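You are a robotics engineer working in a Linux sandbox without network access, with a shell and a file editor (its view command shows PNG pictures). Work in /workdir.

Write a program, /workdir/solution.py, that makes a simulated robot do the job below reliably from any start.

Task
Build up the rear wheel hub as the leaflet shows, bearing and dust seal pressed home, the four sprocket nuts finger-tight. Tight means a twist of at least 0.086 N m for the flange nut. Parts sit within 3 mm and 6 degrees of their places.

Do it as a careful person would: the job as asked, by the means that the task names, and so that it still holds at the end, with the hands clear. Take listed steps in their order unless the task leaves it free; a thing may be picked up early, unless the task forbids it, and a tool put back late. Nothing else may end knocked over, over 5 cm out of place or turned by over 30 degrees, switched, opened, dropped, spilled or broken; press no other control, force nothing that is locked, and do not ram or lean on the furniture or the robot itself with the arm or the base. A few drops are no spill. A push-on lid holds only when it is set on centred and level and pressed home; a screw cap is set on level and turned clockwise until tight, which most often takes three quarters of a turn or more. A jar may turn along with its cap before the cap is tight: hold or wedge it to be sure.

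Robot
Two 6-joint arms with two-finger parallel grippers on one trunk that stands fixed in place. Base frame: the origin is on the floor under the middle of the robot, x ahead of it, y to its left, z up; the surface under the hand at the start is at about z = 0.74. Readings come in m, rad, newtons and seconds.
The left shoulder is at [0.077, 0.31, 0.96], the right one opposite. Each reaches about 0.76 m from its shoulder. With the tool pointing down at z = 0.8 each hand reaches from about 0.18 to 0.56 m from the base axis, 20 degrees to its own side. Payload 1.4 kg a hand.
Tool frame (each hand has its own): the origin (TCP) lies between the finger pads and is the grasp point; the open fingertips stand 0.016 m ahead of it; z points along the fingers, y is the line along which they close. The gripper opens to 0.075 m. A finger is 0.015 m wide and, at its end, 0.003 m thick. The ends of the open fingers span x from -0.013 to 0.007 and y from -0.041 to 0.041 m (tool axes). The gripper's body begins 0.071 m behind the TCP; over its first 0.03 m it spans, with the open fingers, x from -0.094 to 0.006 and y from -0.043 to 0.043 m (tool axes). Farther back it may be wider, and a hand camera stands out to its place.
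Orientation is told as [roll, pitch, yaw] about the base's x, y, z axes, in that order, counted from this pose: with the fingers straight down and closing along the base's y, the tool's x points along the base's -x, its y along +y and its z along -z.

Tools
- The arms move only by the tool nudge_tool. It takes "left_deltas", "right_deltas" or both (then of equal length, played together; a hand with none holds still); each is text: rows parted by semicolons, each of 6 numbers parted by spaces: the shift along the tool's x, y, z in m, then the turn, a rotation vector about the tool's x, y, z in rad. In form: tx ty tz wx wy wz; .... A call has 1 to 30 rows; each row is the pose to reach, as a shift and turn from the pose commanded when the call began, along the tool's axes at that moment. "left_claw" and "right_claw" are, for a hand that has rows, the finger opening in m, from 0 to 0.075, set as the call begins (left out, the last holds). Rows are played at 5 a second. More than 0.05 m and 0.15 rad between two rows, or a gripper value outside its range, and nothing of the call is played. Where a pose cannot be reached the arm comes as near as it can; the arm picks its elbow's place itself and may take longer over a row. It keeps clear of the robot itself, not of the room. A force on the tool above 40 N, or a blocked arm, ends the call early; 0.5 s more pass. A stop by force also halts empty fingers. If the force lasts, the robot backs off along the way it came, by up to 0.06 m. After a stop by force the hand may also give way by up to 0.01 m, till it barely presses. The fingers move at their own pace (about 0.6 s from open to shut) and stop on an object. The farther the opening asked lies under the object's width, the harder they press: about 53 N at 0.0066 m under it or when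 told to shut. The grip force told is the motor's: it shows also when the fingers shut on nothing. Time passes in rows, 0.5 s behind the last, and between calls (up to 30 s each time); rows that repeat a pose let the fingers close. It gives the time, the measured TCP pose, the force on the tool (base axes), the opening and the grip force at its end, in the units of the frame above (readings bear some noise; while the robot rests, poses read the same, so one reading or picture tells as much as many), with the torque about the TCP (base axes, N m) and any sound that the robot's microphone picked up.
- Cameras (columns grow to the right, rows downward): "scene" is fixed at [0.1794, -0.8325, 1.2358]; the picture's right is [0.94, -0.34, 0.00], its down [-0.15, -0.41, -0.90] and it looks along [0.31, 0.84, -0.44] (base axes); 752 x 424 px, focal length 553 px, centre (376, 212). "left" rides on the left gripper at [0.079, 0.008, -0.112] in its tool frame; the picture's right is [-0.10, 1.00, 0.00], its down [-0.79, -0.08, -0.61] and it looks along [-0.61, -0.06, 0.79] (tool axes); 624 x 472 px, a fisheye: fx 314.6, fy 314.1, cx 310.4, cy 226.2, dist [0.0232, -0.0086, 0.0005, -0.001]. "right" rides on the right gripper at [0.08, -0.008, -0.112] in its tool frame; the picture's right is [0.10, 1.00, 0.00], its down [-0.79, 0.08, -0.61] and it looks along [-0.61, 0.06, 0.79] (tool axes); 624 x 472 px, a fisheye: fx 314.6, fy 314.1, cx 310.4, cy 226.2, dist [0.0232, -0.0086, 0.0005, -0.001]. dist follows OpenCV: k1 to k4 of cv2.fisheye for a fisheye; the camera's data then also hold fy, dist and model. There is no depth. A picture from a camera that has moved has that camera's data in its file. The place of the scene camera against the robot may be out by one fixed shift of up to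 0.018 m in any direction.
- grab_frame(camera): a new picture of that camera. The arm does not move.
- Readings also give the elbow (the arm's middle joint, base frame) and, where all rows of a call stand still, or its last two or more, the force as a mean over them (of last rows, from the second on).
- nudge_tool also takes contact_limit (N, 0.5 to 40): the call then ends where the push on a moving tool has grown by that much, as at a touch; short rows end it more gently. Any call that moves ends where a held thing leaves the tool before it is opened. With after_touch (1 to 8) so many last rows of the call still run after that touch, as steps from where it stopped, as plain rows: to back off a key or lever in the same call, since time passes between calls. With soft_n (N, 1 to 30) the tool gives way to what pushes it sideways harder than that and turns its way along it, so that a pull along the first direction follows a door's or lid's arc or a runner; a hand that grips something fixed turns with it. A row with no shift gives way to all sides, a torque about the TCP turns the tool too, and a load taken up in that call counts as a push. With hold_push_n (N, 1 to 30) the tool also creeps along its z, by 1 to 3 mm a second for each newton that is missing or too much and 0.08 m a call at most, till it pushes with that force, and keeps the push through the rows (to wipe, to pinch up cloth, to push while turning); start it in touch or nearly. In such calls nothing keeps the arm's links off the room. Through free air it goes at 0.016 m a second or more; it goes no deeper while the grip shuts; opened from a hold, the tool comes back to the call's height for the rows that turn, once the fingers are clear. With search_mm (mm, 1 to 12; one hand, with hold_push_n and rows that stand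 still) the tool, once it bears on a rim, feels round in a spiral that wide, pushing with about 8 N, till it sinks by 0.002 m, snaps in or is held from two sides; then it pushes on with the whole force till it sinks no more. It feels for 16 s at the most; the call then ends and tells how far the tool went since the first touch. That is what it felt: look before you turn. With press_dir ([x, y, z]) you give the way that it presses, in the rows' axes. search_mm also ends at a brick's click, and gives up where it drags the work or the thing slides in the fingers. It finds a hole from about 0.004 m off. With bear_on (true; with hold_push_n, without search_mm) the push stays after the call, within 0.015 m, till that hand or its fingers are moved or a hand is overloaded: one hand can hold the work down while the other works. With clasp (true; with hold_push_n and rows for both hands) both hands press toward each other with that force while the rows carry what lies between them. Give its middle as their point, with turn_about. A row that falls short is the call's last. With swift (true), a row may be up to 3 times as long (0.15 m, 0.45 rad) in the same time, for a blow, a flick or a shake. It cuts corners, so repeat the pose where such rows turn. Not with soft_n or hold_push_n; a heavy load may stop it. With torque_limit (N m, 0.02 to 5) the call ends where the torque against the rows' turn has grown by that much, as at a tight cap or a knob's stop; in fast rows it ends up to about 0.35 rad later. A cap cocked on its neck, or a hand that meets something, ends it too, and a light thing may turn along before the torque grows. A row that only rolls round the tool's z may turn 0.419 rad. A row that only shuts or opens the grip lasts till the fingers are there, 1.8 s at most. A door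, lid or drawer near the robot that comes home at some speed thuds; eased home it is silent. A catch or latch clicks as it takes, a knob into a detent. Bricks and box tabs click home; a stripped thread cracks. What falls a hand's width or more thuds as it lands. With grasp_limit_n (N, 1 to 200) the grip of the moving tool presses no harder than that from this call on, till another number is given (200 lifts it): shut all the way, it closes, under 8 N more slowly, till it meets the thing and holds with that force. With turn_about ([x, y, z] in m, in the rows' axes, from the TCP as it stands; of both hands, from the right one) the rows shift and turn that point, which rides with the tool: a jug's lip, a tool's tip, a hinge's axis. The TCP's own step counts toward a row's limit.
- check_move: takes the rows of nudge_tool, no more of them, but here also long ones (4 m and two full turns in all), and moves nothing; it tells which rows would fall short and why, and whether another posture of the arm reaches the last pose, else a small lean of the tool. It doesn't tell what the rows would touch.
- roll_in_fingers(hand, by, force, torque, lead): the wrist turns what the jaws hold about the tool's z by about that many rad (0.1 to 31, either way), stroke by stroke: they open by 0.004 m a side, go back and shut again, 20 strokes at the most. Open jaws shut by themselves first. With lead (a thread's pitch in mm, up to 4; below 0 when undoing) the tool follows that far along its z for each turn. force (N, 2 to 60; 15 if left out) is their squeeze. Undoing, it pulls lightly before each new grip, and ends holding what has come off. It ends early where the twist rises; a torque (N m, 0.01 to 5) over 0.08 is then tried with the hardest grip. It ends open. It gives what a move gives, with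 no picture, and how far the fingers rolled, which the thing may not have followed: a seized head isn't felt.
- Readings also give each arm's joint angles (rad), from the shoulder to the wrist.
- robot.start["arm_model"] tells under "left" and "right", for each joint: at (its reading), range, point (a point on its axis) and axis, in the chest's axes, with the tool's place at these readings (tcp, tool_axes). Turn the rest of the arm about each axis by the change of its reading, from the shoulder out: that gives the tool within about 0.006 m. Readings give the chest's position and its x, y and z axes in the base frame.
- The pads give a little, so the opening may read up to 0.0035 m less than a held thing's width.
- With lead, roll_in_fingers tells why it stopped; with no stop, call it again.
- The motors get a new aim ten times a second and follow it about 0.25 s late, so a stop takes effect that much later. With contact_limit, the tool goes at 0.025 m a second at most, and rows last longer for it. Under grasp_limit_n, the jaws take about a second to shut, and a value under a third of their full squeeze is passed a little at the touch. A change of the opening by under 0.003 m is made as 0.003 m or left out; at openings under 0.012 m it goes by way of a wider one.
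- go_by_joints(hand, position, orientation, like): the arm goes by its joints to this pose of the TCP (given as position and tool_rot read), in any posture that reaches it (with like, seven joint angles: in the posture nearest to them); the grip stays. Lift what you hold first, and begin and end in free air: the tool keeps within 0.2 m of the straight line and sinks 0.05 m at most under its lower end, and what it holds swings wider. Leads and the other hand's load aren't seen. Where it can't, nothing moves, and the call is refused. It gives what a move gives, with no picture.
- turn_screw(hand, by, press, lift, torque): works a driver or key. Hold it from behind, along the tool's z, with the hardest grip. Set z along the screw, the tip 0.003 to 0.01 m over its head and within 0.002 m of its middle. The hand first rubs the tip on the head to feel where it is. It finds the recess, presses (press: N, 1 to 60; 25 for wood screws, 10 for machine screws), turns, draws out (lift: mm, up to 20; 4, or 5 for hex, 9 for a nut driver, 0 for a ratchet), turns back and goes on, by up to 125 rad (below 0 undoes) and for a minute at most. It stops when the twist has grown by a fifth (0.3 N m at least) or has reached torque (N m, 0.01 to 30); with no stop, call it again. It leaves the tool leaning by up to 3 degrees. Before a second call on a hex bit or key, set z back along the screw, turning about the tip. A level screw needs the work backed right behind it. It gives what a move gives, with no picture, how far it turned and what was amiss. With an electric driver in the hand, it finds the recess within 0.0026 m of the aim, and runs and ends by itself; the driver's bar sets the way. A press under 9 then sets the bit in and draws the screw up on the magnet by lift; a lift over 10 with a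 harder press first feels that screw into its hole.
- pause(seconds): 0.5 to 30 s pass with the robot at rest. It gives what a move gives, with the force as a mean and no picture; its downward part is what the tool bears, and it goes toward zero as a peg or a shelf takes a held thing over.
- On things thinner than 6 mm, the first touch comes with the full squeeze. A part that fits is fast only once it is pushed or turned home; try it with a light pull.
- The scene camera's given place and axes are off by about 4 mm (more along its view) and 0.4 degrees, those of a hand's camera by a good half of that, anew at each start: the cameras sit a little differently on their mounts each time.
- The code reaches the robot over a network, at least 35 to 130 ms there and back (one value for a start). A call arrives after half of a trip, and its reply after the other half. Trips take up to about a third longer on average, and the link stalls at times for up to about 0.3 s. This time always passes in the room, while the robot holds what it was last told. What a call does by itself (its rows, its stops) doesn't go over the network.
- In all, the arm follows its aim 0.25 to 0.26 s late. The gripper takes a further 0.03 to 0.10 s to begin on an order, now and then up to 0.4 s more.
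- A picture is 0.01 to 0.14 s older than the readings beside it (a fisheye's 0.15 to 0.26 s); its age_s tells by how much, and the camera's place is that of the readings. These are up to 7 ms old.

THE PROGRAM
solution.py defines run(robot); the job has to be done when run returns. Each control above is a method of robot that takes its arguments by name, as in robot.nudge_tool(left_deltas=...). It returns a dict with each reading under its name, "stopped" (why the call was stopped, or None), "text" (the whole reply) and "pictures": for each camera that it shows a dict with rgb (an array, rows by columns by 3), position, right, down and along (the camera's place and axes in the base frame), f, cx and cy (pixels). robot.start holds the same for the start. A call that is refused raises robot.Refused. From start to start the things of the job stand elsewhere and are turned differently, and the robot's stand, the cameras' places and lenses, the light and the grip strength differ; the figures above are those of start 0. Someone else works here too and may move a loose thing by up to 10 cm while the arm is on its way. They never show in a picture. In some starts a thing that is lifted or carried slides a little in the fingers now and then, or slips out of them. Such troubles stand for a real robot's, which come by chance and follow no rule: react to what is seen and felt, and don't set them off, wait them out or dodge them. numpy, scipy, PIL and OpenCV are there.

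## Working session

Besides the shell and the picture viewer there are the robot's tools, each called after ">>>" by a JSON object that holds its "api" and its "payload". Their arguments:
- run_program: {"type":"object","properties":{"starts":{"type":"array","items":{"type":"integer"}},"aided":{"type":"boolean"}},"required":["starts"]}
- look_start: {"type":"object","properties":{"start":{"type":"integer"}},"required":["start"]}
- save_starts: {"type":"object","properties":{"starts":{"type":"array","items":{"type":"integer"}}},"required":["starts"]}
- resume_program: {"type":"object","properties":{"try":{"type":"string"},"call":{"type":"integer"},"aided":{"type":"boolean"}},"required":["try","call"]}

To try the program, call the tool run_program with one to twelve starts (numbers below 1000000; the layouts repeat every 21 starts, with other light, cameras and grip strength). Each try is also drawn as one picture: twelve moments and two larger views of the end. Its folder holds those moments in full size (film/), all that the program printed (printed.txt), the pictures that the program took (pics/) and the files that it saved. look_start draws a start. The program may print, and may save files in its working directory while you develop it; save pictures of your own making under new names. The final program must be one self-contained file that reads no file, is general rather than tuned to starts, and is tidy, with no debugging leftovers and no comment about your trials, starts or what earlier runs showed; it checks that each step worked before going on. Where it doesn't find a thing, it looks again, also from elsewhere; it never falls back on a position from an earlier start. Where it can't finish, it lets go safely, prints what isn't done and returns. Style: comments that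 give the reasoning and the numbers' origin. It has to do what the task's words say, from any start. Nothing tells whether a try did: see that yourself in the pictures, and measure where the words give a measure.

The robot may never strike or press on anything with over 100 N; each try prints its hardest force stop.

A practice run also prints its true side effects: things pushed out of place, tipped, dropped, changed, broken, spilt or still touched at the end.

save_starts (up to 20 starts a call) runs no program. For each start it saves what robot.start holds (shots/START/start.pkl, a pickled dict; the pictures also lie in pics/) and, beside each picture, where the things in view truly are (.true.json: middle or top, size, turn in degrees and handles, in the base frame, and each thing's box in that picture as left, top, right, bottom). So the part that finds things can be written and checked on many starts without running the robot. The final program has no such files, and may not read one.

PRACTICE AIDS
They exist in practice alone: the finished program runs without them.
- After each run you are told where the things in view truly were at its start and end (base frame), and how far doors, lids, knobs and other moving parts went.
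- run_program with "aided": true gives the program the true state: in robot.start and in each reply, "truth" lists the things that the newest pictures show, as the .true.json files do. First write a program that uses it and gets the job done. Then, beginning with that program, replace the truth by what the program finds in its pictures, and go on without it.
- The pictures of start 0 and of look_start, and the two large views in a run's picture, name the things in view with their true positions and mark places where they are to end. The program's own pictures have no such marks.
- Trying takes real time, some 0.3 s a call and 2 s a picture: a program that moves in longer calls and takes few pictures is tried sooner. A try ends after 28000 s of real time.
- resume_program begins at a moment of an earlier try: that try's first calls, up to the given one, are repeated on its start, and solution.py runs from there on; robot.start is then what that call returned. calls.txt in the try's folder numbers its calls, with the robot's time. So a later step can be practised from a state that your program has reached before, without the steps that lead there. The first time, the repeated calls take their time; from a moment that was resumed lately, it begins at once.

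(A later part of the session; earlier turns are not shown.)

```bash
cd /workdir; cat src/a_geometry.py src/b_shapes.py
```

```text
"""Builds up the rear wheel hub as its leaflet shows."""
import collections
import functools
import itertools

import cv2
import numpy as np
from scipy.spatial.transform import Rotation

MM = 1e-3
DEG = np.pi / 180
TABLE = 0.74                     # height of the bench; the arms are calibrated against it
UP = np.array([0.0, 0.0, 1.0])
DOWNWARD = np.diag([-1.0, 1.0, -1.0])    # the tool's axes at roll = pitch = yaw = 0


# ---------------------------------------------------------------- poses (4 x 4 matrices)

def rigid(rotation, position=(0, 0, 0)):
    pose = np.eye(4)
    pose[:3, :3], pose[:3, 3] = rotation, position
    return pose


def shift(x=0.0, y=0.0, z=0.0):
    return rigid(np.eye(3), (x, y, z))


def turn(x=0.0, y=0.0, z=0.0):
    return rigid(Rotation.from_rotvec([x, y, z]).as_matrix())


def upright(position, yaw=0.0):
    return shift(*position) @ turn(z=yaw)


def tool_pose(position, yaw, lean=0.0):
    """The fingers point down, swung forward by `lean` toward the heading `yaw`."""
    return upright(position, yaw) @ turn(y=-lean) @ rigid(DOWNWARD)


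def inverse(pose):
    return np.linalg.inv(pose)


def apply(pose, points):
    """Maps points by a pose, or a list of points by each of a stack of poses."""
    return np.asarray(points) @ np.swapaxes(pose[..., :3, :3], -1, -2) + (pose[:3, 3] if pose.ndim == 2 else pose[..., None, :3, 3])


def moved(pose, step):
    """The pose shifted by step[:3] and turned about its own origin by step[3:], in outer axes."""
    return rigid(turn(*step[3:])[:3, :3] @ pose[:3, :3], pose[:3, 3] + step[:3])


def offset(start, end):
    """The step with which `moved` takes start to end; also for stacks of poses."""
    rotation = end[..., :3, :3] @ np.swapaxes(start[..., :3, :3], -1, -2)
    return np.concatenate([end[..., :3, 3] - start[..., :3, 3], Rotation.from_matrix(rotation).as_rotvec()], -1)


def heading(vector):
    return np.arctan2(vector[..., 1], vector[..., 0])


def yaw_of(pose):
    return heading(pose[..., :3, 0])


def levelled(pose, z):
    return upright((*pose[:2, 3], z), yaw_of(pose))


def tilt_of(pose):
    return np.arccos(np.clip(pose[2, 2], -1, 1))


def wrapped(angle, period=2 * np.pi):
    return (angle + period / 2) % period - period / 2


def length(vector):
    return np.linalg.norm(vector, axis=-1)


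def dot(first, second):
    return (first * second).sum(axis=-1)


def spread(across, up, tilt, yaw):
    """Standard deviations of a pose, from millimetres and degrees."""
    return np.array([across * MM, across * MM, up * MM, tilt * DEG, tilt * DEG, yaw * DEG])


# ---------------------------------------------------------------- shapes
# Dimensions are in millimetres, measured on the parts; z counts from a part's foot.

def arc(radius, z, start=0.0, end=2 * np.pi, at=(0, 0)):
    """Points about 2 mm apart on a level arc, each with the step to the next one."""
    count = max(int(abs(end - start) * max(radius / 2, 3.5)), 2)
    angle = start + (end - start) * (np.arange(count) + 0.5) / count
    cos, sin, pace = np.cos(angle), np.sin(angle), radius * (end - start) / count
    return np.c_[at[0] + radius * cos, at[1] + radius * sin, np.full(count, z), -sin * pace, cos * pace, 0 * cos]


def line(start, end):
    start, run = np.array(start, float), np.subtract(end, start)
    count = max(int(length(run) / 1.5), 2)
    return np.c_[start + run * (np.arange(count)[:, None] + 0.5) / count, np.tile(run / count, (count, 1))]


def mirrored(*edges):
    edges = np.vstack(edges)
    return np.vstack([edges, edges * [1, -1, 1, 1, -1, 1]])


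def repeated(times, *edges):
    edges = np.vstack(edges).reshape(-1, 3)
    return np.vstack([apply(turn(z=2 * np.pi * k / times), edges).reshape(-1, 6) for k in range(times)])


def within(value, low, high):
    # The margin keeps an edge from being hidden by the faces that meet in it.
    return (value > low + 0.25) & (value < high - 0.25)


def rings(x, y, z, *sections):
    """Whether points lie in any of the rings (inner radius, outer radius, bottom, top)."""
    radius = np.hypot(x, y)
    return np.any([within(radius, a, b) & within(z, c, d) for a, b, c, d in sections], axis=0)


def folded(x, y):
    """Maps a shape with the symmetry of a square onto its first eighth."""
    return np.maximum(abs(x), abs(y)), np.minimum(abs(x), abs(y))


class Shape:
    """Sharp edges, upright cylinders (x, y, radius, bottom, top) and a test for `inside`."""

    def __init__(self, edges, solid, barrels=()):
        self.edges, self.solid, self.barrels = np.vstack(edges) * MM, solid, barrels
        self.radius = length(self.edges[:, :2]).max()
        self.height = self.edges[:, 2].max()

    def contains(self, points):
        return self.solid(*np.moveaxis(points / MM, -1, 0))

    def outline(self, eye):
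        """The sharp edges and, as seen from `eye`, the flanks of the cylinders."""
        edges = [self.edges]
        for x, y, radius, low, high in self.barrels:
            toward = eye[:2] / MM - (x, y)
            half = np.arccos(min(radius / length(toward), 1))
            for angle in heading(toward) + np.array([-half, half]):
                foot = x + radius * np.cos(angle), y + radius * np.sin(angle)
                edges.append(line((*foot, low), (*foot, high)) * MM)
        return np.vstack(edges)


def fingers(opening):
    """Both fingers in the tool's frame: wedges with a straight front and a slanting back."""
    half = opening / MM / 2
    corners = [(6, half + 2.9, 16), (6, half + 7.64, -10.7), (6, half + 15.2, -29)]
    edges = mirrored(line(*corners[:2]), line(*corners[1:]), line((-6.45, half, 16), (-37.3, half + 1.33, -19)),
                     line((4, half, 16), (-5.5, half, 16)), line((6, half + 0.5, 16), (6, half + 2, 16)))
    return Shape([edges], lambda x, y, z: np.zeros(x.shape, bool))


def hand(opening):
    """The fingers and the rail above them, a little oversize, as something that hides other things."""
    def solid(x, y, z):
        rise, out = 16 - z, abs(y) - opening / MM / 2
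        thick = np.maximum(3.9 + 0.18 * rise, -2.4 + 0.42 * rise)
        finger = (rise > -0.7) & (x < 6.8) & (x > -7.5 - 0.95 * rise) & (out > -0.7) & (out < thick)
        return finger | ((rise > 56) & (x < 7) & (abs(y) < 65))
    return Shape([line((0, 0, -60), (0, 0, 16))], solid)


def hub_solid(x, y, z):
    rib = (folded(x, y)[1] < 2.35) & rings(x, y, z, (19, 60, 0, 59.1))
    return rib | rings(x, y, z, (56.3, 60.5, 0, 62), (10, 60, 0, 37.8), (57, 72, 46.5, 50.3), (57, 72, 4, 8),
                       (18.9, 24, 0, 61.5), (10, 24, 0, 49.7))


HUB = Shape([arc(72, 50.3), arc(72, 46.5), arc(60.5, 62), arc(56.3, 62), arc(56.3, 37.8),
             arc(24, 61.5), arc(18.9, 61.5), arc(18.9, 49.7), arc(10, 49.7),
             repeated(4, mirrored(line((27, 2.6, 59.1), (54, 2.6, 59.1))))], hub_solid)

STUD = 45 / np.sqrt(2)
STUDS = [(STUD, STUD), (-STUD, STUD), (-STUD, -STUD), (STUD, -STUD)]


def carrier_solid(x, y, z):
    stud = rings(abs(x) - STUD, abs(y) - STUD, z, (-1, 4, 19, 40))
    return stud | rings(x, y, z, (5.9, 58, 18, 23.8), (20.1, 25.8, 19, 36.6), (5.9, 25, 19, 29.1))


CARRIER = Shape([arc(57.9, 23.8), arc(57.9, 18), arc(25.8, 36.6), arc(20.1, 36.6), arc(20.1, 29.1), arc(5.9, 29.1),
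                 repeated(4, arc(2.9, 41, at=STUDS[0]))], carrier_solid, [(*at, 3.95, 24.5, 39.5) for at in STUDS])


def sprocket_solid(x, y, z):
    x, y = folded(x, y)
    return rings(x, y, z, (26.4, 71, 0, 6)) & (np.hypot(x - 50, y) > 9.1) & (np.hypot(x - STUD, y - STUD) > 4.6)


SPROCKET = Shape([edge for z in (0, 6) for edge in (
    arc(26.4, z), repeated(4, arc(4.4, z, at=STUDS[0]), arc(8.9, z, at=(50, 0))))], sprocket_solid)

# The carrier with the sprocket on it, whose holes show the turn when nuts hide the studs.
CROWN = Shape([CARRIER.edges / MM, arc(26.4, 30.3), repeated(4, arc(8.9, 30.3, at=(50, 0)))],
              lambda x, y, z: carrier_solid(x, y, z) | sprocket_solid(x, y, z - 24.3), CARRIER.barrels)


POCKET = 37.5                    # from the hub's axis to the middle of a damper in its pocket


def damper_shape():
    """Two lobes on a thin bridge, curved about the axis of the hub that they fit; x runs through the slot."""
    inner, outer, slot, end, top = 24.7, 55.3, 4.55, 2.85, 22
    span = {r: (np.arcsin(slot / r), np.pi / 4 - np.arcsin(end / r)) for r in (inner, outer)}
    corner = lambda r, k, z: (r * np.cos(span[r][k]), r * np.sin(span[r][k]), z)
    edges = [line(corner(inner, 0, top), corner(outer, 0, top))]
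    for z in (0, top):
        edges += [arc(inner, z, *span[inner]), arc(outer, z, *span[outer]), line(corner(inner, 1, z), corner(outer, 1, z))]
    edges += [line(corner(r, k, 3), corner(r, k, top)) for r in span for k in (0, 1)]

    def solid(x, y, z):
        x = x + POCKET
        return rings(x, y, z, (inner, outer, 0, top)) & ((x - abs(y)) / np.sqrt(2) > end + 0.3) & ((abs(y) > slot + 0.3) | (z < 2))
    return Shape([mirrored(*edges) - [POCKET, 0, 0, 0, 0, 0]], solid)


def bush(inner, outer, top, *marks):
    """A plain ring; `marks` are the radii of further circles on its top."""
    return Shape([arc(r, z) for r in (inner, outer) for z in (0, top)] + [arc(r, top) for r in marks],
                 lambda x, y, z: rings(x, y, z, (inner, outer, 0, top)), [(0, 0, outer, 0, top)])


def nut_solid(x, y, z):
    flat = np.hypot(x, y) * np.cos(wrapped(np.arctan2(y, x), np.pi / 3))
    return ((flat < 6.25) & rings(x, y, z, (4.1, 9, 0, 12))) | rings(x, y, z, (4.1, 8.6, 0, 1.2))


DAMPER = damper_shape()
TUBE = bush(5.85, 9.45, 33.6)
BEARING = bush(5.85, 18.3, 12, 8.95, 15.25)
SEAL = bush(11.85, 19.7, 6.5)
COLLAR = bush(5.95, 11.2, 22)
NUT = Shape([arc(4.1, 12), arc(8.6, 0.5), repeated(6, line((6.5, -3, 12), (6.5, 3, 12)), line((6.5, 3.75, 3), (6.5, 3.75, 11)))], nut_solid)
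```

```bash
cd /workdir; cat src/c_view.py src/d_arm.py
```

```text
# ---------------------------------------------------------------- pictures and the fitting of shapes to them

SIGHT_STEPS = np.r_[np.arange(1.2, 20, 1.0), np.arange(20, 130, 2.0)] * MM


def camera_pose(picture):
    left, _, right = np.linalg.svd(np.c_[picture["right"], picture["down"], picture["along"]])
    return rigid(left @ right, picture["position"])


class Fit:
    """Where a shape was found, what the picture alone tells of that, and how well its edges matched."""

    def __init__(self, pose, weight, match, extent):
        self.pose, self.weight, self.match, self.extent = pose, weight, match, extent


class View:
    """A picture of a hand's fisheye camera, taken at the joint readings `joints`."""

    def __init__(self, picture, arm, joints, opening):
        self.rgb, self.arm, self.joints, self.opening = picture["rgb"], arm, joints, opening
        self.focal = np.array([picture["f"], picture["fy"]])
        self.centre = np.array([picture["cx"], picture["cy"]])
        self.bend = np.r_[np.asarray(picture["dist"])[::-1], 1]
        self.image = cv2.GaussianBlur(self.rgb.astype(np.float32), (0, 0), 0.6)
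        self.locate()

    def locate(self):
        """Takes up the arm's newest calibration."""
        self.tool = self.arm.true_pose(self.joints)
        self.camera = self.tool @ self.arm.mount()
        self.eye, self.to_camera = self.camera[:3, 3], inverse(self.camera)

    def grain(self):
        """The picture's gradients as complex numbers, squared so that they don't tell which side is the brighter."""
        blurred = cv2.GaussianBlur(self.image, (0, 0), 1.2)
        slope = (cv2.Sobel(blurred, -1, 1, 0) + 1j * cv2.Sobel(blurred, -1, 0, 1)) / 8
        slope = np.take_along_axis(slope, abs(slope).argmax(axis=2)[..., None], 2)[..., 0]
        return (slope ** 2 / (abs(slope) ** 2 + 4)).astype(np.complex64)

    def colours(self):
        """Masks of the materials. Tones are logarithms counted from the bench's wood, which cancels light and cast."""
        red, green, blue = np.moveaxis(np.log(self.image + 4), -1, 0)
        tone, warmth = np.dstack([red - green, blue - green, green]), (red - blue) * (green > 3.5)
        red, blue, light = np.moveaxis(tone - np.median(tone[warmth >= 0.75 * np.percentile(warmth, 85)], axis=0), -1, 0)
        plain = (blue - red > 0.22) & (red > -0.45)
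        return {"wood": (abs(red) < 0.07) & (abs(blue) < 0.09), "plain": plain,
                "black": plain & (light < -0.25), "grey": plain & (light > -0.45),
                "brass": (blue < -0.1) & (blue + red < -0.15) & (red > -0.3), "red": red > 0.35, "green": red < -0.45}

    def past_hand(self):
        """A mask of the pixels that show something else than the hand and the lens's dark corners."""
        rows, columns = self.rgb.shape[:2]
        pixels = np.stack(np.meshgrid(np.arange(4, columns, 8), np.arange(4, rows, 8)), -1)
        blind = self.behind_hand(self.eye + self.rays(pixels.reshape(-1, 2))).reshape(pixels.shape[:2])
        blind |= length((pixels - self.centre) / self.focal) > 1.05
        return cv2.resize(cv2.dilate(np.uint8(blind), np.ones((3, 3))), (columns, rows), interpolation=cv2.INTER_NEAREST) == 0

    def project(self, points):
        points = apply(self.to_camera, points)
        aside = length(points[..., :2]) + 1e-12
        angle = np.arctan2(aside, points[..., 2])
        scale = angle * np.polyval(self.bend, np.minimum(angle, 1.5) ** 2) / aside
        return points[..., :2] * scale[..., None] * self.focal + self.centre

    def rays(self, pixels):
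        flat = (pixels - self.centre) / self.focal
        angle = bent = length(flat) + 1e-12
        for _ in range(4):
            angle = bent / np.polyval(self.bend, angle ** 2)
        rays = np.concatenate([flat * (np.sin(angle) / bent)[..., None], np.cos(angle)[..., None]], -1)
        return rays @ self.camera[:3, :3].T

    def in_frame(self, pixels, margin=5):
        return np.all((pixels > margin) & (pixels < np.array(self.rgb.shape[1::-1]) - 1 - margin), axis=-1)

    def hidden(self, points, things):
        """Which points lie behind any of the (shape, pose) pairs."""
        toward = self.eye - points
        sight = points[:, None] + (toward / length(toward)[:, None])[:, None] * SIGHT_STEPS[:, None]
        hidden = np.zeros(len(points), bool)
        for shape, pose in things:
            hidden |= shape.contains(apply(inverse(pose), sight)).any(axis=1)
        return hidden

    def behind_hand(self, points):
        toward = self.eye - points
        # The hand lies between 0.06 and 0.2 m from its camera.
        ranges = np.minimum(np.arange(0.06, 0.2, 1.5 * MM), length(toward)[:, None] - MM)
        sight = self.eye - (toward / length(toward)[:, None])[:, None] * ranges[..., None]
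        return hand(self.opening).contains(apply(inverse(self.tool), sight)).any(axis=1)

    def seen_edges(self, shape, pose, others, past_hand=True):
        """The shape's edges, in its own frame, that nothing hides."""
        edges = shape.outline(apply(inverse(pose), self.eye))
        edges = edges[self.in_frame(self.project(apply(pose, edges[:, :3])))]
        points = apply(pose, edges[:, :3])
        hidden = self.hidden(points, [(shape, pose), *others])
        return edges[~(hidden | self.behind_hand(points))] if past_hand else edges[~hidden]

    def trace(self, edges, pose):
        """Points, pixels, the unit normals there and the pixels that each point stands for."""
        points = apply(pose, edges[:, :3])
        pixels = self.project(points)
        along = self.project(points + edges[:, 3:] @ pose[:3, :3].T * 0.1) - pixels
        extent = length(along) + 1e-9
        return points, pixels, along[:, ::-1] * [-1, 1] / extent[:, None], extent * 10

    def nearest_edges(self, pixels, normals, reach):
        """How far along each normal the likeliest step in colour lies, and its contrast."""
        steps = np.arange(-reach - 1, reach + 1.01, 0.5)
        colours = 0
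        for aside in (-1, 0, 1):
            spots = (pixels + aside * normals[:, ::-1] * [-1, 1])[:, None] + normals[:, None] * steps[:, None]
            colours = colours + cv2.remap(self.image, spots.astype(np.float32), None, cv2.INTER_CUBIC) / 3
        slope = length(colours[:, 2:] - colours[:, :-2])
        before, here, after, steps = slope[:, :-2], slope[:, 1:-1], slope[:, 2:], steps[2:-2]
        merit = np.where((here >= before) & (here > after), np.sqrt(here) * np.exp(-(steps / reach) ** 2), 0)
        best = np.arange(len(merit)), merit.argmax(axis=1)
        peak = 0.25 * (before[best] - after[best]) / np.minimum(before[best] - 2 * here[best] + after[best], -1e-6)
        brightness = colours[:, 2:-2][best].mean(axis=1)
        return steps[best[1]] + np.clip(peak, -0.5, 0.5), (merit[best] > 0) * here[best] / (3 + 0.03 * brightness)

    def fit(self, shape, guess, doubt, others=(), reach=4, past_hand=True):
        """Moves the shape from `guess` (standard deviations `doubt`) until its edges lie on the picture's."""
        pose, prior = guess, np.diag(1 / doubt ** 2)
        reaches = [r for r in (12, 9, 7, 5, 4, 3) if r <= reach] + [2.5, 2, 2, 1.5, 1.5]
        for count, reach in enumerate(reaches):
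            if count in (0, len(reaches) - 3):
                edges = self.seen_edges(shape, pose, others, past_hand)
            if len(edges) < 8:
                return Fit(guess, np.zeros((6, 6)), 0.0, 0.0)
            points, pixels, normals, extent = self.trace(edges, pose)
            miss, contrast = self.nearest_edges(pixels, normals, reach)
            slopes = np.stack([((self.project(points + 1e-5 * axis) - pixels) * normals).sum(1) for axis in np.eye(3)], 1) / 1e-5
            jacobian = np.c_[slopes, np.cross(points - pose[:3, 3], slopes)]
            # An edge is good to a quarter of a pixel over stretches of 15 pixels: about one unit of weight a pixel.
            weights = extent * np.minimum(contrast, 1) / (1 + (miss / (0.3 * reach)) ** 2) * min(1, (2 / reach) ** 2)
            weight, pull = jacobian.T @ (jacobian * weights[:, None]), jacobian.T @ (weights * miss)
            # Blur and chamfers blunt a part's apparent size by some 0.15 mm, and so the range that follows from it.
            ray = np.r_[pose[:3, 3] - self.eye, 0, 0, 0] * 0.15 * MM / shape.radius
            keep = np.eye(6) - np.outer(weight @ ray, ray) / (1 + ray @ weight @ ray)
            weight, pull = keep @ weight, keep @ pull
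            pose = moved(pose, np.linalg.solve(weight + prior, pull - prior @ offset(guess, pose)))
        hits = np.minimum(contrast, 1) * np.exp(-(miss / 0.8) ** 2)
        return Fit(pose, weight, np.average(hits, weights=extent), extent.sum())

    def slide(self, shape, pose, radius, others=(), past_hand=True):
        """The pose swung about the camera, by up to `radius` pixels, to where its edges match best."""
        edges = self.seen_edges(shape, pose, others, past_hand)
        if len(edges) < 8:
            return pose
        points, pixels, normals, extent = self.trace(edges, pose)
        field, score = np.pad(self.grain, radius), 0
        for (u, v), normal, size in zip(np.round(pixels).astype(int), normals, extent):
            score = score + size * (field[v:v + 2 * radius + 1, u:u + 2 * radius + 1] * complex(normal[0], -normal[1]) ** 2).real
        best = np.array(np.unravel_index(score.argmax(), score.shape)[::-1]) - radius
        ray = points.mean(axis=0) - self.eye
        slopes = [self.project(self.eye + ray + 1e-5 * np.cross(axis, ray)) - self.project(self.eye + ray) for axis in np.eye(3)]
        swing = np.linalg.pinv(np.transpose(slopes) / 1e-5, rcond=1e-3) @ best
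        return shift(*self.eye) @ turn(*swing) @ shift(*-self.eye) @ pose

    def seek(self, shape, guess, pixels, yaws, ranges=(1,), others=()):
        """The best fit within so many pixels of a poor guess, from starts at these further turns and shares of its range."""
        starts = [shift(*(guess[:3, 3] - self.eye) * (share - 1)) @ guess @ turn(z=yaw) for share in ranges for yaw in yaws]
        fits = [self.fit(shape, self.slide(shape, start, pixels, others), spread(20, 20, 4, 6), others, reach=9) for start in starts]
        return self.fit(shape, max(fits, key=lambda fit: fit.match).pose, spread(20, 20, 4, 6), others)


# ---------------------------------------------------------------- the arms

SHOULDERS = {"left": np.array([0.06, 0.3, 0.96]), "right": np.array([0.06, -0.3, 0.96])}
# From the arm's model: shoulder offset, upper arm, forearm (across, along), wrist, and the TCP
# along and beside the roll axis.
SHOULDER, UPPER, FORE, WRIST, REACH, ASIDE = 0.02, 0.264, (0.06, 0.245), 0.074, 0.1663, 0.044
FORE_LENGTH, FORE_ANGLE = np.hypot(*FORE), np.arctan2(*FORE)
# The elbow stays bent by 0.36 rad: nearer the stretch, the joints' friction reads as a force that stops the arm.
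LIMITS = np.array([[-1.7, -0.6, FORE_ANGLE + 0.36, -1.5, -1.2, -2.0], [1.7, 1.9, 2.6, 1.5, 1.2, 2.0]])
STIFFNESS = np.array([80.0, 80.0, 80.0, 10.0, 10.0, 10.0])
# What may be amiss with an arm, as standard deviations: the zero of each joint, the sag of
# three joints, the place and the tilt of its foot, and the camera's seat (shift, turn).
ERROR_SIZES = np.r_[np.array([1.5, 1.5, 1.5, 4, 2, 4, 0.4, 0.4, 0.6]) * DEG, [12 * MM] * 3, [0.7 * DEG] * 2,
                    np.array([1.5, 1.5, 3.5]) * MM, [0.25 * DEG] * 3]


def forward(joints):
    """The TCP's pose, from the shoulder, for one set of joint angles or a stack of them."""
    swing, upper, elbow, pitch, side, roll = np.moveaxis(joints, -1, 0)
    fore, wrist = upper + elbow - FORE_ANGLE, upper + elbow + pitch
    out = SHOULDER + UPPER * np.sin(upper) + FORE_LENGTH * np.sin(fore) + WRIST * np.sin(wrist)
    up = UPPER * np.cos(upper) + FORE_LENGTH * np.cos(fore) + WRIST * np.cos(wrist)
    axes = (Rotation.from_euler("ZYX", np.stack([swing, wrist, side], -1)) * Rotation.from_rotvec(roll[..., None] * UP)).as_matrix()
    pose = np.zeros(axes.shape[:-2] + (4, 4))
    pose[..., :3, :3], pose[..., 3, 3] = axes, 1
    pose[..., :3, 3] = np.stack([out * np.cos(swing), out * np.sin(swing), up], -1) + axes @ [ASIDE, 0, REACH]
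    return pose


def backward(pose):
    """The joint angles, elbow up, for a pose from the shoulder; a stretched arm if it is too far."""
    x, z = pose[..., :3, 0], pose[..., :3, 2]
    wrist = pose[..., :3, 3] - ASIDE * x - REACH * z
    swing = heading(wrist)
    ahead = np.stack([np.cos(swing), np.sin(swing), 0 * swing], -1)
    slope = np.arctan2(dot(z, ahead), z[..., 2]) % (2 * np.pi)
    out, up = dot(wrist, ahead) - SHOULDER - WRIST * np.sin(slope), wrist[..., 2] - WRIST * np.cos(slope)
    bend = np.arccos(np.clip((out ** 2 + up ** 2 - UPPER ** 2 - FORE_LENGTH ** 2) / (2 * UPPER * FORE_LENGTH), -1, 1))
    upper = np.arctan2(out, up) - np.arctan2(FORE_LENGTH * np.sin(bend), UPPER + FORE_LENGTH * np.cos(bend))
    level = np.cos(slope)[..., None] * ahead - np.sin(slope)[..., None] * UP
    side, roll = np.arcsin(dot(z, np.cross(ahead, UP))), np.arctan2(dot(np.cross(level, x), z), dot(level, x))
    return np.stack([swing, upper, bend + FORE_ANGLE, slope - upper - bend - FORE_ANGLE, side, roll], -1)


def joint_errors(joints, errors):
    """What the joints truly have over their readings: their zeros, and a sag with the links' weight."""
    upper, fore, wrist = np.moveaxis(np.sin(np.cumsum(joints[..., 1:4], -1) - [0, FORE_ANGLE, 0]), -1, 0)
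    elbow, none = fore + 0.4 * wrist, 0 * wrist
    return errors[:6] + np.stack([none, errors[6] * (1.5 * upper + elbow), errors[7] * elbow, errors[8] * wrist, none, none], -1)


def jacobian(joints):
    return offset(forward(joints), forward(joints + 1e-5 * np.eye(6))).T / 1e-5


class Arm:
    """One arm with its camera. Poses are true ones; joint angles are as the motors read them."""

    def __init__(self, robot, side, readings):
        self.robot, self.side, self.readings = robot, side, readings
        self.errors = np.zeros(len(ERROR_SIZES))
        self.given_mount = inverse(self.read_pose()) @ camera_pose(robot.start["pictures"][side])
        self.aim, self.adrift, self.snapped = self.joints(), True, False

    # -- what the arm reads, and where it truly is

    def read_pose(self):
        axes = Rotation.from_euler("xyz", self.readings[self.side + "_tool_rot"]).as_matrix() @ DOWNWARD
        return rigid(axes, self.readings[self.side + "_position"])

    def joints(self, read=None):
        return backward(shift(*-SHOULDERS[self.side]) @ (self.read_pose() if read is None else read))

    def opening(self):
        return self.readings[self.side + "_grip_width"]

    def foot(self, errors):
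        return shift(*SHOULDERS[self.side] + errors[9:12]) @ turn(*errors[12:14])

    def mount(self, errors=None):
        errors = self.errors if errors is None else errors
        return self.given_mount @ shift(*errors[14:17]) @ turn(*errors[17:20])

    def true_pose(self, joints, errors=None):
        errors = self.errors if errors is None else errors
        return self.foot(errors) @ forward(joints + joint_errors(joints, errors))

    def pose(self):
        return self.true_pose(self.joints())

    def solve(self, pose):
        true = backward(inverse(self.foot(self.errors)) @ pose)
        return true - joint_errors(true - self.errors[:6], self.errors)

    def slack(self, pose):
        """How many radians the tightest joint has to spare at this pose; below 0 it is out of reach."""
        joints = self.solve(pose)
        # The elbow has to stay bent both as it is read and as it truly is.
        least = LIMITS[0] + [0, 0, max(-self.errors[2], 0), 0, 0, 0]
        return np.minimum(joints - least, LIMITS[1] - joints).min(axis=-1)

    # -- moving

    def play(self, path, claw=None, **options):
        """Commands a list of joint angles, one a row. Returns why the call stopped early, if it did."""
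        for first in range(0, len(path), 30):
            rows = np.array(path[first:first + 30])
            steps = offset(np.eye(4), inverse(forward(self.aim)) @ forward(rows))
            options[self.side + "_deltas"] = "; ".join(" ".join(f"{value:.5f}" for value in step) for step in steps)
            if claw is not None:
                options[self.side + "_claw"] = float(np.clip(claw, 0, 0.075))
            reply = self.robot.nudge_tool(**options)
            self.readings.update(reply)
            self.snapped |= "snap" in reply["text"]
            self.adrift |= bool(reply["stopped"]) or "out of reach" in reply["text"]
            self.aim = self.joints() if "the measured one" in reply["text"] else rows[-1]
            if reply["stopped"]:
                return reply["stopped"]
        return None

    def anchor(self):
        """Rows count from the commanded pose, which is unsure after a stop. In free air, this sets it anew."""
        pose, joints = shift(*SHOULDERS[self.side]) @ forward(self.aim), self.readings[self.side + "_joint angles"]
        angles = Rotation.from_matrix(pose[:3, :3] @ DOWNWARD).as_euler("xyz")
        self.readings.update(self.robot.go_by_joints(hand=self.side, position=pose[:3, 3].tolist(), orientation=angles.tolist(), like=list(joints)))
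        self.adrift = False

    def rows_to(self, joints, pace=35 * MM, start=None):
        """Even steps of the joints, short enough for the limits of a row (0.05 m, 0.15 rad)."""
        start = self.aim if start is None else start
        for count in itertools.count(1):
            path = np.linspace(start, joints, count + 1)
            poses = forward(path)
            steps = offset(poses[:-1], poses[1:])
            if length(steps[:, :3]).max() <= pace and length(steps[:, 3:]).max() <= 0.14:
                return list(path[1:])

    def look(self):
        picture = self.robot.grab_frame(camera=self.side)["pictures"][self.side]
        return View(picture, self, self.joints(camera_pose(picture) @ inverse(self.given_mount)), self.opening())


class Calibration:
    """Finds both arms' errors from pictures of their own fingers and of parts that stand on the bench."""

    def __init__(self, arms):
        self.arms, self.sightings, self.finger_sightings, self.landmarks = arms, [], [], {}

    @staticmethod
    def whitener(fit, floor):
        """Scales a pose's residual to unit variance; `floor` is what the model itself leaves unexplained."""
        return np.linalg.inv(np.linalg.cholesky(np.linalg.inv(fit.weight + np.diag(1 / spread(300, 300, 90, 90) ** 2)) + np.diag(floor ** 2)))

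    def add(self, view, fit, part):
        self.landmarks.setdefault(part, np.r_[fit.pose[:2, 3], yaw_of(fit.pose)])
        self.sightings.append((view.arm, view.joints, view.to_camera @ fit.pose, self.whitener(fit, spread(0.7, 0.7, 0.15, 0.15)), part))

    def add_fingers(self, view):
        shape = fingers(view.opening)
        fit = view.fit(shape, view.slide(shape, view.tool, 12, past_hand=False), spread(4, 4, 0.3, 0.3), reach=5, past_hand=False)
        if fit.match > 0.6:
            self.finger_sightings.append((view.arm, view.tool, view.to_camera @ fit.pose, self.whitener(fit, spread(0.1, 0.1, 0.05, 0.05))))

    def residuals(self, values):
        count = len(ERROR_SIZES)
        poses = {part: upright((x, y, TABLE), yaw) for part, (x, y, yaw) in zip(self.landmarks, values[len(self.arms) * count:].reshape(-1, 3))}
        blocks = []
        for index, arm in enumerate(self.arms):
            errors = values[index * count:(index + 1) * count]
            mount = arm.mount(errors)
            blocks += [white @ offset(tool, tool @ mount @ seen) for who, tool, seen, white in self.finger_sightings if who is arm]
            own = [sighting[1:] for sighting in self.sightings if sighting[0] is arm]
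            if own:
                joints, seen, white, parts = zip(*own)
                miss = offset(np.array([poses[part] for part in parts]), arm.true_pose(np.array(joints), errors) @ mount @ np.array(seen))
                miss[:, 5] = wrapped(miss[:, 5], np.pi / 2)
                blocks += list(np.einsum("nij,nj->ni", white, miss))
        return np.array(blocks)

    def solve(self):
        values = np.concatenate([arm.errors for arm in self.arms] + list(self.landmarks.values()))
        prior = np.r_[np.tile(1 / ERROR_SIZES ** 2, len(self.arms)), np.zeros(3 * len(self.landmarks))]
        for count in range(4):
            miss = self.residuals(values)
            slopes = np.stack([(self.residuals(values + step) - miss).ravel() for step in 1e-6 * np.eye(len(values))], 1) / 1e-6
            # Once the estimate is near, a sighting that disagrees with the rest counts for less.
            weights = np.repeat(1 / (1 + (miss ** 2).sum(axis=1) / 25 * (count > 0)), 6)
            values = values - np.linalg.solve(slopes.T @ (slopes * weights[:, None]) + np.diag(prior + 1),
                                              slopes.T @ (weights * miss.ravel()) + prior * values)
        for arm in self.arms:
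            arm.errors, values = np.split(values, [len(ERROR_SIZES)])
        for part, (x, y, yaw) in zip(list(self.landmarks), values.reshape(-1, 3)):
            self.landmarks[part], part.pose = np.array([x, y, yaw]), upright((x, y, TABLE), yaw)
        return (miss ** 2).sum(axis=1)
```

```bash
cd /workdir; cat src/e_bench.py
```

```text
# ---------------------------------------------------------------- the kinds of parts

ALL_TURNS = np.array([turn(z=yaw) for yaw in np.arange(24) * 15 * DEG])
LEANS = tuple(np.arange(14) * 0.07)       # at 0.91 rad the camera comes down to the bench
TIPS = 16 * MM                   # from the TCP to the fingertips


def round_grips(radius, z, width, angles, at=0):
    """Grips (x, y, height of the fingertips, yaw, width) that close along a radius of a circle about (at, 0)."""
    return [(at + radius * np.cos(a), radius * np.sin(a), z, a + side * np.pi / 2, width) for a in angles for side in (-1, 1)]


class Kind:
    """A sort of part. It looks alike in `turns` places round its axis (0: in all), and `discs` (x, y, radius, top) cover it."""

    def __init__(self, name, shape, colour, grips, count=1, turns=0, discs=None, rough=(), weight=0.3, rest=0, squeeze=200):
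        self.name, self.shape, self.colour, self.count, self.turns = name, shape, colour, count, turns
        self.grips, self.rough, self.weight, self.rest, self.squeeze = grips, list(rough), weight, rest * MM, squeeze
        self.discs = np.array(discs or [(0, 0, shape.radius / MM, shape.height / MM)]) * MM
        self.radius = (length(self.discs[:, :2]) + self.discs[:, 2]).max()
        self.hull = np.vstack([arc(radius, z, at=(x, y))[::3, :3] * MM for x, y, radius, top in self.discs / MM for z in (0, top)])

    def yaws(self):
        """The turns to start a fit from: so close that the part's rim moves by 7 mm from one to the next."""
        return np.arange(0, 2 * np.pi / self.turns - 0.01, min(7 * MM / self.radius, 20 * DEG)) if self.turns else [0.0]

    def likenesses(self):
        """The turns that leave the part as it is."""
        return ALL_TURNS[::len(ALL_TURNS) // self.turns if self.turns else 1]

    def doubt(self, across):
        """How far a part that stands on the bench may be from where it is thought to be; the rack may tilt its sprocket."""
        return spread(across, 3, 3, 6) if self.rest else spread(across, 1.5, 0.4, 8)

    @functools.cache
    def grasps(self, leans, rough):
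        """The tool's poses in the part's frame, with the width, the lean and a cost for each."""
        grasps = []
        for (x, y, z, yaw, width, *cost), lean in itertools.product(self.grips + self.rough * rough, leans):
            # The more the fingers lean, the more it is their front corner, 6 mm off the axis, that grips and that is lowest.
            corner = 5.4 * np.sin(lean)
            tips = tool_pose(np.array([x, y, z + (6 - corner) * np.sin(lean)]) * MM, yaw, lean)
            grasps.append((tips @ shift(x=-corner * MM, z=-TIPS), width * MM, lean, lean + sum(cost)))
        return [np.array(column) for column in zip(*grasps)]


ROUND, HALF_ROUND, QUARTERS = np.arange(36) * 10 * DEG, np.arange(18) * 10 * DEG, np.arange(4) * 90 * DEG
# The hub is drawn along by its wall, clear of the ribs and above the flange.
HUBS = Kind("hub", HUB, "grey", round_grips(58.4, 54, 4.2, np.add.outer(QUARTERS, np.arange(25, 66, 10) * DEG).ravel()),
            turns=4, discs=[(0, 0, 72, 50.3), (0, 0, 60.5, 62)], weight=0)
CARRIERS = Kind("carrier", CARRIER, "grey", round_grips(0, 27, 51.6, QUARTERS[:2]), turns=4,
                discs=[(0, 0, 58, 24), (0, 0, 49, 41)], weight=4.7)
# The sprocket is wider than the fingers open, so they take it between bore and rim. It lies on a rack.
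SPROCKETS = Kind("sprocket", SPROCKET, "black", round_grips(49.7, 1, 47, ROUND), turns=4, discs=[(0, 0, 74, 6)], weight=6.2, rest=9)
# A damper is taken across one lobe, lightly, since it squashes. Where that is out of reach it is taken askew, or
# at worst from corner to corner, which mostly just spins it round.
DAMPERS = Kind("damper", DAMPER, "black", round_grips(40, 15, 30.6, (-0.41, 0.41), -POCKET), count=4, turns=1, squeeze=15,
               discs=[(1, 17.5, 21, 22), (1, -17.5, 21, 22)],
               rough=[(x, y, 12, yaw + skew, width, 0.1) for x, y, _, yaw, width in round_grips(40, 0, 31, (-0.5, -0.3, 0.3, 0.5), -POCKET)
                      for skew in (-0.15, 0, 0.15)]
               + [(-7.5, side * 10.3, 12, side * 67 * DEG + yaw, 58, 0.8) for side in (-1, 1) for yaw in QUARTERS[1::2]])
BEARINGS = Kind("bearing", BEARING, "red", round_grips(0, 5.5, 36.6, HALF_ROUND))
# The seal is soft; held by its wall it stays round.
SEALS = Kind("seal", SEAL, "green", round_grips(16, 2.5, 8, ROUND), squeeze=12)
TUBES = Kind("tube", TUBE, "black", round_grips(0, 21, 18.9, HALF_ROUND))
COLLARS = Kind("collar", COLLAR, "plain", round_grips(0, 12, 22.4, HALF_ROUND))
NUTS = Kind("nut", NUT, "brass", round_grips(0, 4.5, 13, np.arange(3) * np.pi / 3), count=4, turns=6)
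# Large parts come first, so that no small one is made out in a piece of a large one.
KINDS = [HUBS, CARRIERS, SPROCKETS, DAMPERS, BEARINGS, SEALS, TUBES, COLLARS, NUTS]


class Part:
    def __init__(self, kind, pose):
        self.kind, self.shape, self.pose, self.level, self.fitted = kind, kind.shape, pose, TABLE, False

    def discs(self):
        """Rows of x, y, radius and the height of the top, on the bench."""
        tops = apply(self.pose, self.kind.discs[:, [0, 1, 3]])
        return np.c_[tops[:, :2], self.kind.discs[:, 2], tops[:, 2]]



# ---------------------------------------------------------------- the bench and what lies on it

CELL = 2.5 * MM
GRID = np.stack(np.meshgrid(np.arange(0.2, 0.96, CELL), np.arange(-0.7, 0.7, CELL), indexing="ij"), -1)
SURE, DOUBTFUL = 0.6, 0.4         # shares of a shape's edges that match: on bare wood about 0.2 do


def disc(radius):
    return cv2.getStructuringElement(cv2.MORPH_ELLIPSE, (2 * round(radius / CELL) + 1,) * 2)


def lookup(chart, points):
    cells = np.clip(np.round((points[..., :2] - GRID[0, 0]) / CELL).astype(int), 0, np.array(chart.shape) - 1)
    return chart[cells[..., 0], cells[..., 1]]


def largest_patch(mask):
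    """The convex hull of a mask's largest patch."""
    count, patches, sizes, _ = cv2.connectedComponentsWithStats(mask)
    hull = np.zeros_like(mask)
    if count > 1:
        cv2.fillConvexPoly(hull, cv2.convexHull(cv2.findNonZero(np.uint8(patches == 1 + sizes[1:, -1].argmax()))), 1)
    return hull


def stencil(kind, yaw):
    """Weights that count the cells under a part for it and those just round it against it."""
    half = round(kind.radius / CELL) + 5
    inside = np.zeros((2 * half + 1,) * 2, np.uint8)
    corners = np.round(apply(turn(z=yaw), kind.hull)[:, 1::-1] / CELL * 16).astype(np.int32) + 16 * half
    cv2.fillConvexPoly(inside, cv2.convexHull(corners), 1, shift=4)
    inside, around = cv2.erode(inside, disc(CELL)), cv2.dilate(inside, disc(4 * CELL)) - inside
    return inside / inside.sum() - 0.7 * around / around.sum()


class Bench:
    def __init__(self):
        self.parts = []
        self.hints = []                              # places where something was seen that may be a missing part
        # How far each cell lies inside the bench's free top. Until that is seen, it is taken to be what both hands reach.
        self.margin = np.min((0.24, 0.35) - abs(GRID - (0.54, 0)), axis=-1)
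        # The leaflet's ends in y and its foot as a polynomial in y. Until it is seen, it is taken to be near and wide.
        self.leaflet = -1.0, 1.0, [0.0, 0.62]

    def all(self, kind):
        return [part for part in self.parts if part.kind is kind]

    def missing(self):
        return [kind for kind in KINDS if len(self.all(kind)) < kind.count]

    def around(self, pose, *but):
        """The parts, as (shape, pose), that are near enough to hide something at this pose."""
        return [(part.shape, part.pose) for part in self.parts
                if part not in but and length(part.pose[:2, 3] - pose[:2, 3]) < part.kind.radius + 0.1]

    def votes(self, views, colour, z, farthest):
        """For each cell at height z: how many views show it in this colour, and how many show it at all."""
        shown, seen = np.zeros((2, *GRID.shape[:2]), np.float32)
        for view in views:
            unexplained = np.uint8(view.past_hand)
            for part in self.parts:
                cv2.fillConvexPoly(unexplained, cv2.convexHull(np.int32(np.round(view.project(apply(part.pose, part.kind.hull))))), 0)
            unexplained = cv2.erode(unexplained, np.ones((7, 7)))
            pixels = np.float32(view.project(np.dstack([GRID, np.full(GRID.shape[:2], z)])))
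            near = length(GRID - view.eye[:2]) < farthest
            shown += near * cv2.remap(unexplained * view.colours[colour], pixels, None, cv2.INTER_NEAREST)
            seen += near * cv2.remap(unexplained, pixels, None, cv2.INTER_NEAREST)
        return shown, seen

    def best_views(self, views, kind, pose, *but):
        """The views that show most of a part at this pose, the best first."""
        whole, shown = [], []
        for view in views:
            if view.in_frame(view.project(pose[:3, 3])):
                extents = [view.trace(edges, pose)[3].sum() for edges in (
                    view.seen_edges(kind.shape, pose, self.around(pose, *but)), view.seen_edges(kind.shape, pose, (), past_hand=False))]
                if extents[0] > 0.6 * extents[1]:
                    shown.append((extents[0], view))
        return [view for _, view in sorted(shown, key=lambda pair: -pair[0])]

    def refine(self, view, shape, guess, doubt, pixels, *but, yaws=(0,), reach=5):
        """The best fit of a shape within so many pixels of `guess`, from a start at each of these further turns."""
        others, fits = self.around(guess, *but), []
        for yaw in yaws:
            start = guess @ turn(z=yaw)
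            # The slide gives a direction; the range is that which departs least from the guess, above all in height.
            ray = view.slide(shape, start, pixels, others)[:3, 3] - view.eye
            weighted = ray / doubt[:3] ** 2
            start = rigid(start[:3, :3], view.eye + ray * (weighted @ (guess[:3, 3] - view.eye)) / (weighted @ ray))
            fits.append(view.fit(shape, start, doubt, others, reach))
        return max(fits, key=lambda fit: fit.match)

    def patches(self, views, kind):
        """Where a patch of this kind's colour and size stands out, as (score, pose), the likeliest first."""
        level = TABLE + kind.rest
        shown, seen = self.votes(views, kind.colour, level + kind.shape.height / 2, 0.45)
        # Floor and leaflet are grey and black too: along their borders nothing stands out.
        share = np.where(self.margin > 0, shown / (seen + 0.3), kind.colour in ("plain", "grey", "black"))
        yaws = kind.yaws()[::2] if kind.turns == 1 else [0.0]
        scores = np.array([cv2.filter2D(share, -1, stencil(kind, yaw)) for yaw in yaws])
        scores *= (self.margin > 0) & (self.gaps(GRID) > 0.5 * kind.discs[0, 2])
        while scores.max() > 0.28:
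            index, *cell = np.unravel_index(scores.argmax(), scores.shape)
            yield scores.max(), upright((*GRID[tuple(cell)], level), yaws[index])
            scores *= length(GRID - GRID[tuple(cell)]) > max(kind.radius, 0.02)

    def search(self, views):
        """Adds the missing parts that these views show."""
        self.hints = []
        for kind in self.missing():
            yaws = np.add.outer([0, np.pi], [-0.2, 0, 0.2]).ravel() if kind.turns == 1 else kind.yaws()
            for score, guess in itertools.islice(self.patches(views, kind), 6 if kind.radius > 0.03 else 20):
                fits = [self.refine(view, kind.shape, guess, kind.doubt(8), 12, yaws=yaws) for view in self.best_views(views, kind, guess)[:2]]
                best = max(fits, key=lambda fit: fit.match, default=None)
                if best and best.match > SURE and self.gaps(best.pose[:2, 3]) > 0.5 * kind.discs[0, 2]:
                    self.parts.append(Part(kind, best.pose))
                elif lookup(self.margin, guess[:2, 3]) > 0.015:
                    self.hints.append((score, kind, guess[:2, 3]))
                if kind not in self.missing():
                    break

    def resight(self, view, part, pixels):
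        """Takes a loose part's place from this view. Returns how well it matched there."""
        guess = part.pose if part.kind.rest else levelled(part.pose, part.level)
        fit = self.refine(view, part.shape, guess, part.kind.doubt(0.4 * pixels), pixels, part)
        if fit.match > DOUBTFUL:
            part.pose = fit.pose if part.kind.rest else levelled(fit.pose, fit.pose[2, 3])
        LOG("sight", part, view, fit.match, guess)
        return fit.match

    def lose(self, part):
        self.parts.remove(part)
        self.hints.append((2.0, part.kind, part.pose[:2, 3]))

    def review(self, view, *but):
        """Checks the loose parts near the hand, and strikes out those that are no longer where they were."""
        for part in [part for part in self.parts if not part.fitted and part not in but]:
            if length(part.pose[:2, 3] - view.tool[:2, 3]) < 0.1 + part.kind.radius and self.best_views([view], part.kind, part.pose, part):
                if self.resight(view, part, 12) < DOUBTFUL - 0.07:
                    self.lose(part)

    def discs(self, *but):
        return np.vstack([np.zeros((0, 4))] + [part.discs() for part in self.parts if part not in but])

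    def gaps(self, places, *but):
        """How far these places lie from the nearest part."""
        return functools.reduce(np.minimum, (length(places[..., :2] - (x, y)) - radius for x, y, radius, _ in self.discs(*but)), 1.0)

    def chart(self, views):
        """Finds the bench's top from where the views show wood, and on it the leaflet from where they show paper."""
        wood, seen = self.votes(views, "wood", TABLE, 0.6)
        paper, _ = self.votes(views, "grey", TABLE, 0.6)
        top = largest_patch(cv2.erode(np.uint8(wood > 0.6 * seen), disc(CELL)))
        paper = top * (paper > 0.5 * seen) * (wood < 0.15 * seen)
        for operation, radius in ((cv2.MORPH_CLOSE, 0.005), (cv2.MORPH_OPEN, 0.015), (cv2.MORPH_CLOSE, 0.04)):
            paper = cv2.morphologyEx(paper, operation, disc(radius))
        paper = largest_patch(paper)
        if paper.any():
            # Of the leaning leaflet only the foot is seen where it is.
            columns = np.flatnonzero(paper.any(axis=0))
            x, y = GRID[paper.argmax(axis=0)[columns], columns].T
            foot = np.polyfit(y[len(y) // 5:-len(y) // 5], x[len(y) // 5:-len(y) // 5], 1)
            ends = y[x < np.polyval(foot, y) + 0.03]
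            self.leaflet = ends.min(), ends.max(), foot
        self.margin = np.minimum(cv2.distanceTransform(top, cv2.DIST_L2, 5) * CELL,
                                 self.off_leaflet(np.dstack([GRID, np.full(top.shape, TABLE)])))

    def off_leaflet(self, points):
        """How far points are from the leaflet. It leans back by some 30 degrees; 24 are allowed for."""
        right, left, foot = self.leaflet
        x, y, z = np.moveaxis(points, -1, 0)
        return np.maximum(np.maximum(right - y, y - left), 0.91 * (np.polyval(foot, y) + 0.45 * (z - TABLE) - x)) - 4 * MM

    def clearance(self, points, *but):
        """For each set of points: how near it comes to the leaflet or a part."""
        least = self.off_leaflet(points).min(axis=-1)
        for x, y, radius, top in self.discs(*but):
            least = np.minimum(least, np.maximum(length(points[..., :2] - (x, y)) - radius, points[..., 2] - top).min(axis=-1))
        return least

    def skyline(self):
        """The height of the highest part; that of the hub, if it is yet to be found."""
        return max(TABLE + HUB.height, self.discs()[:, 3].max(initial=0))
```

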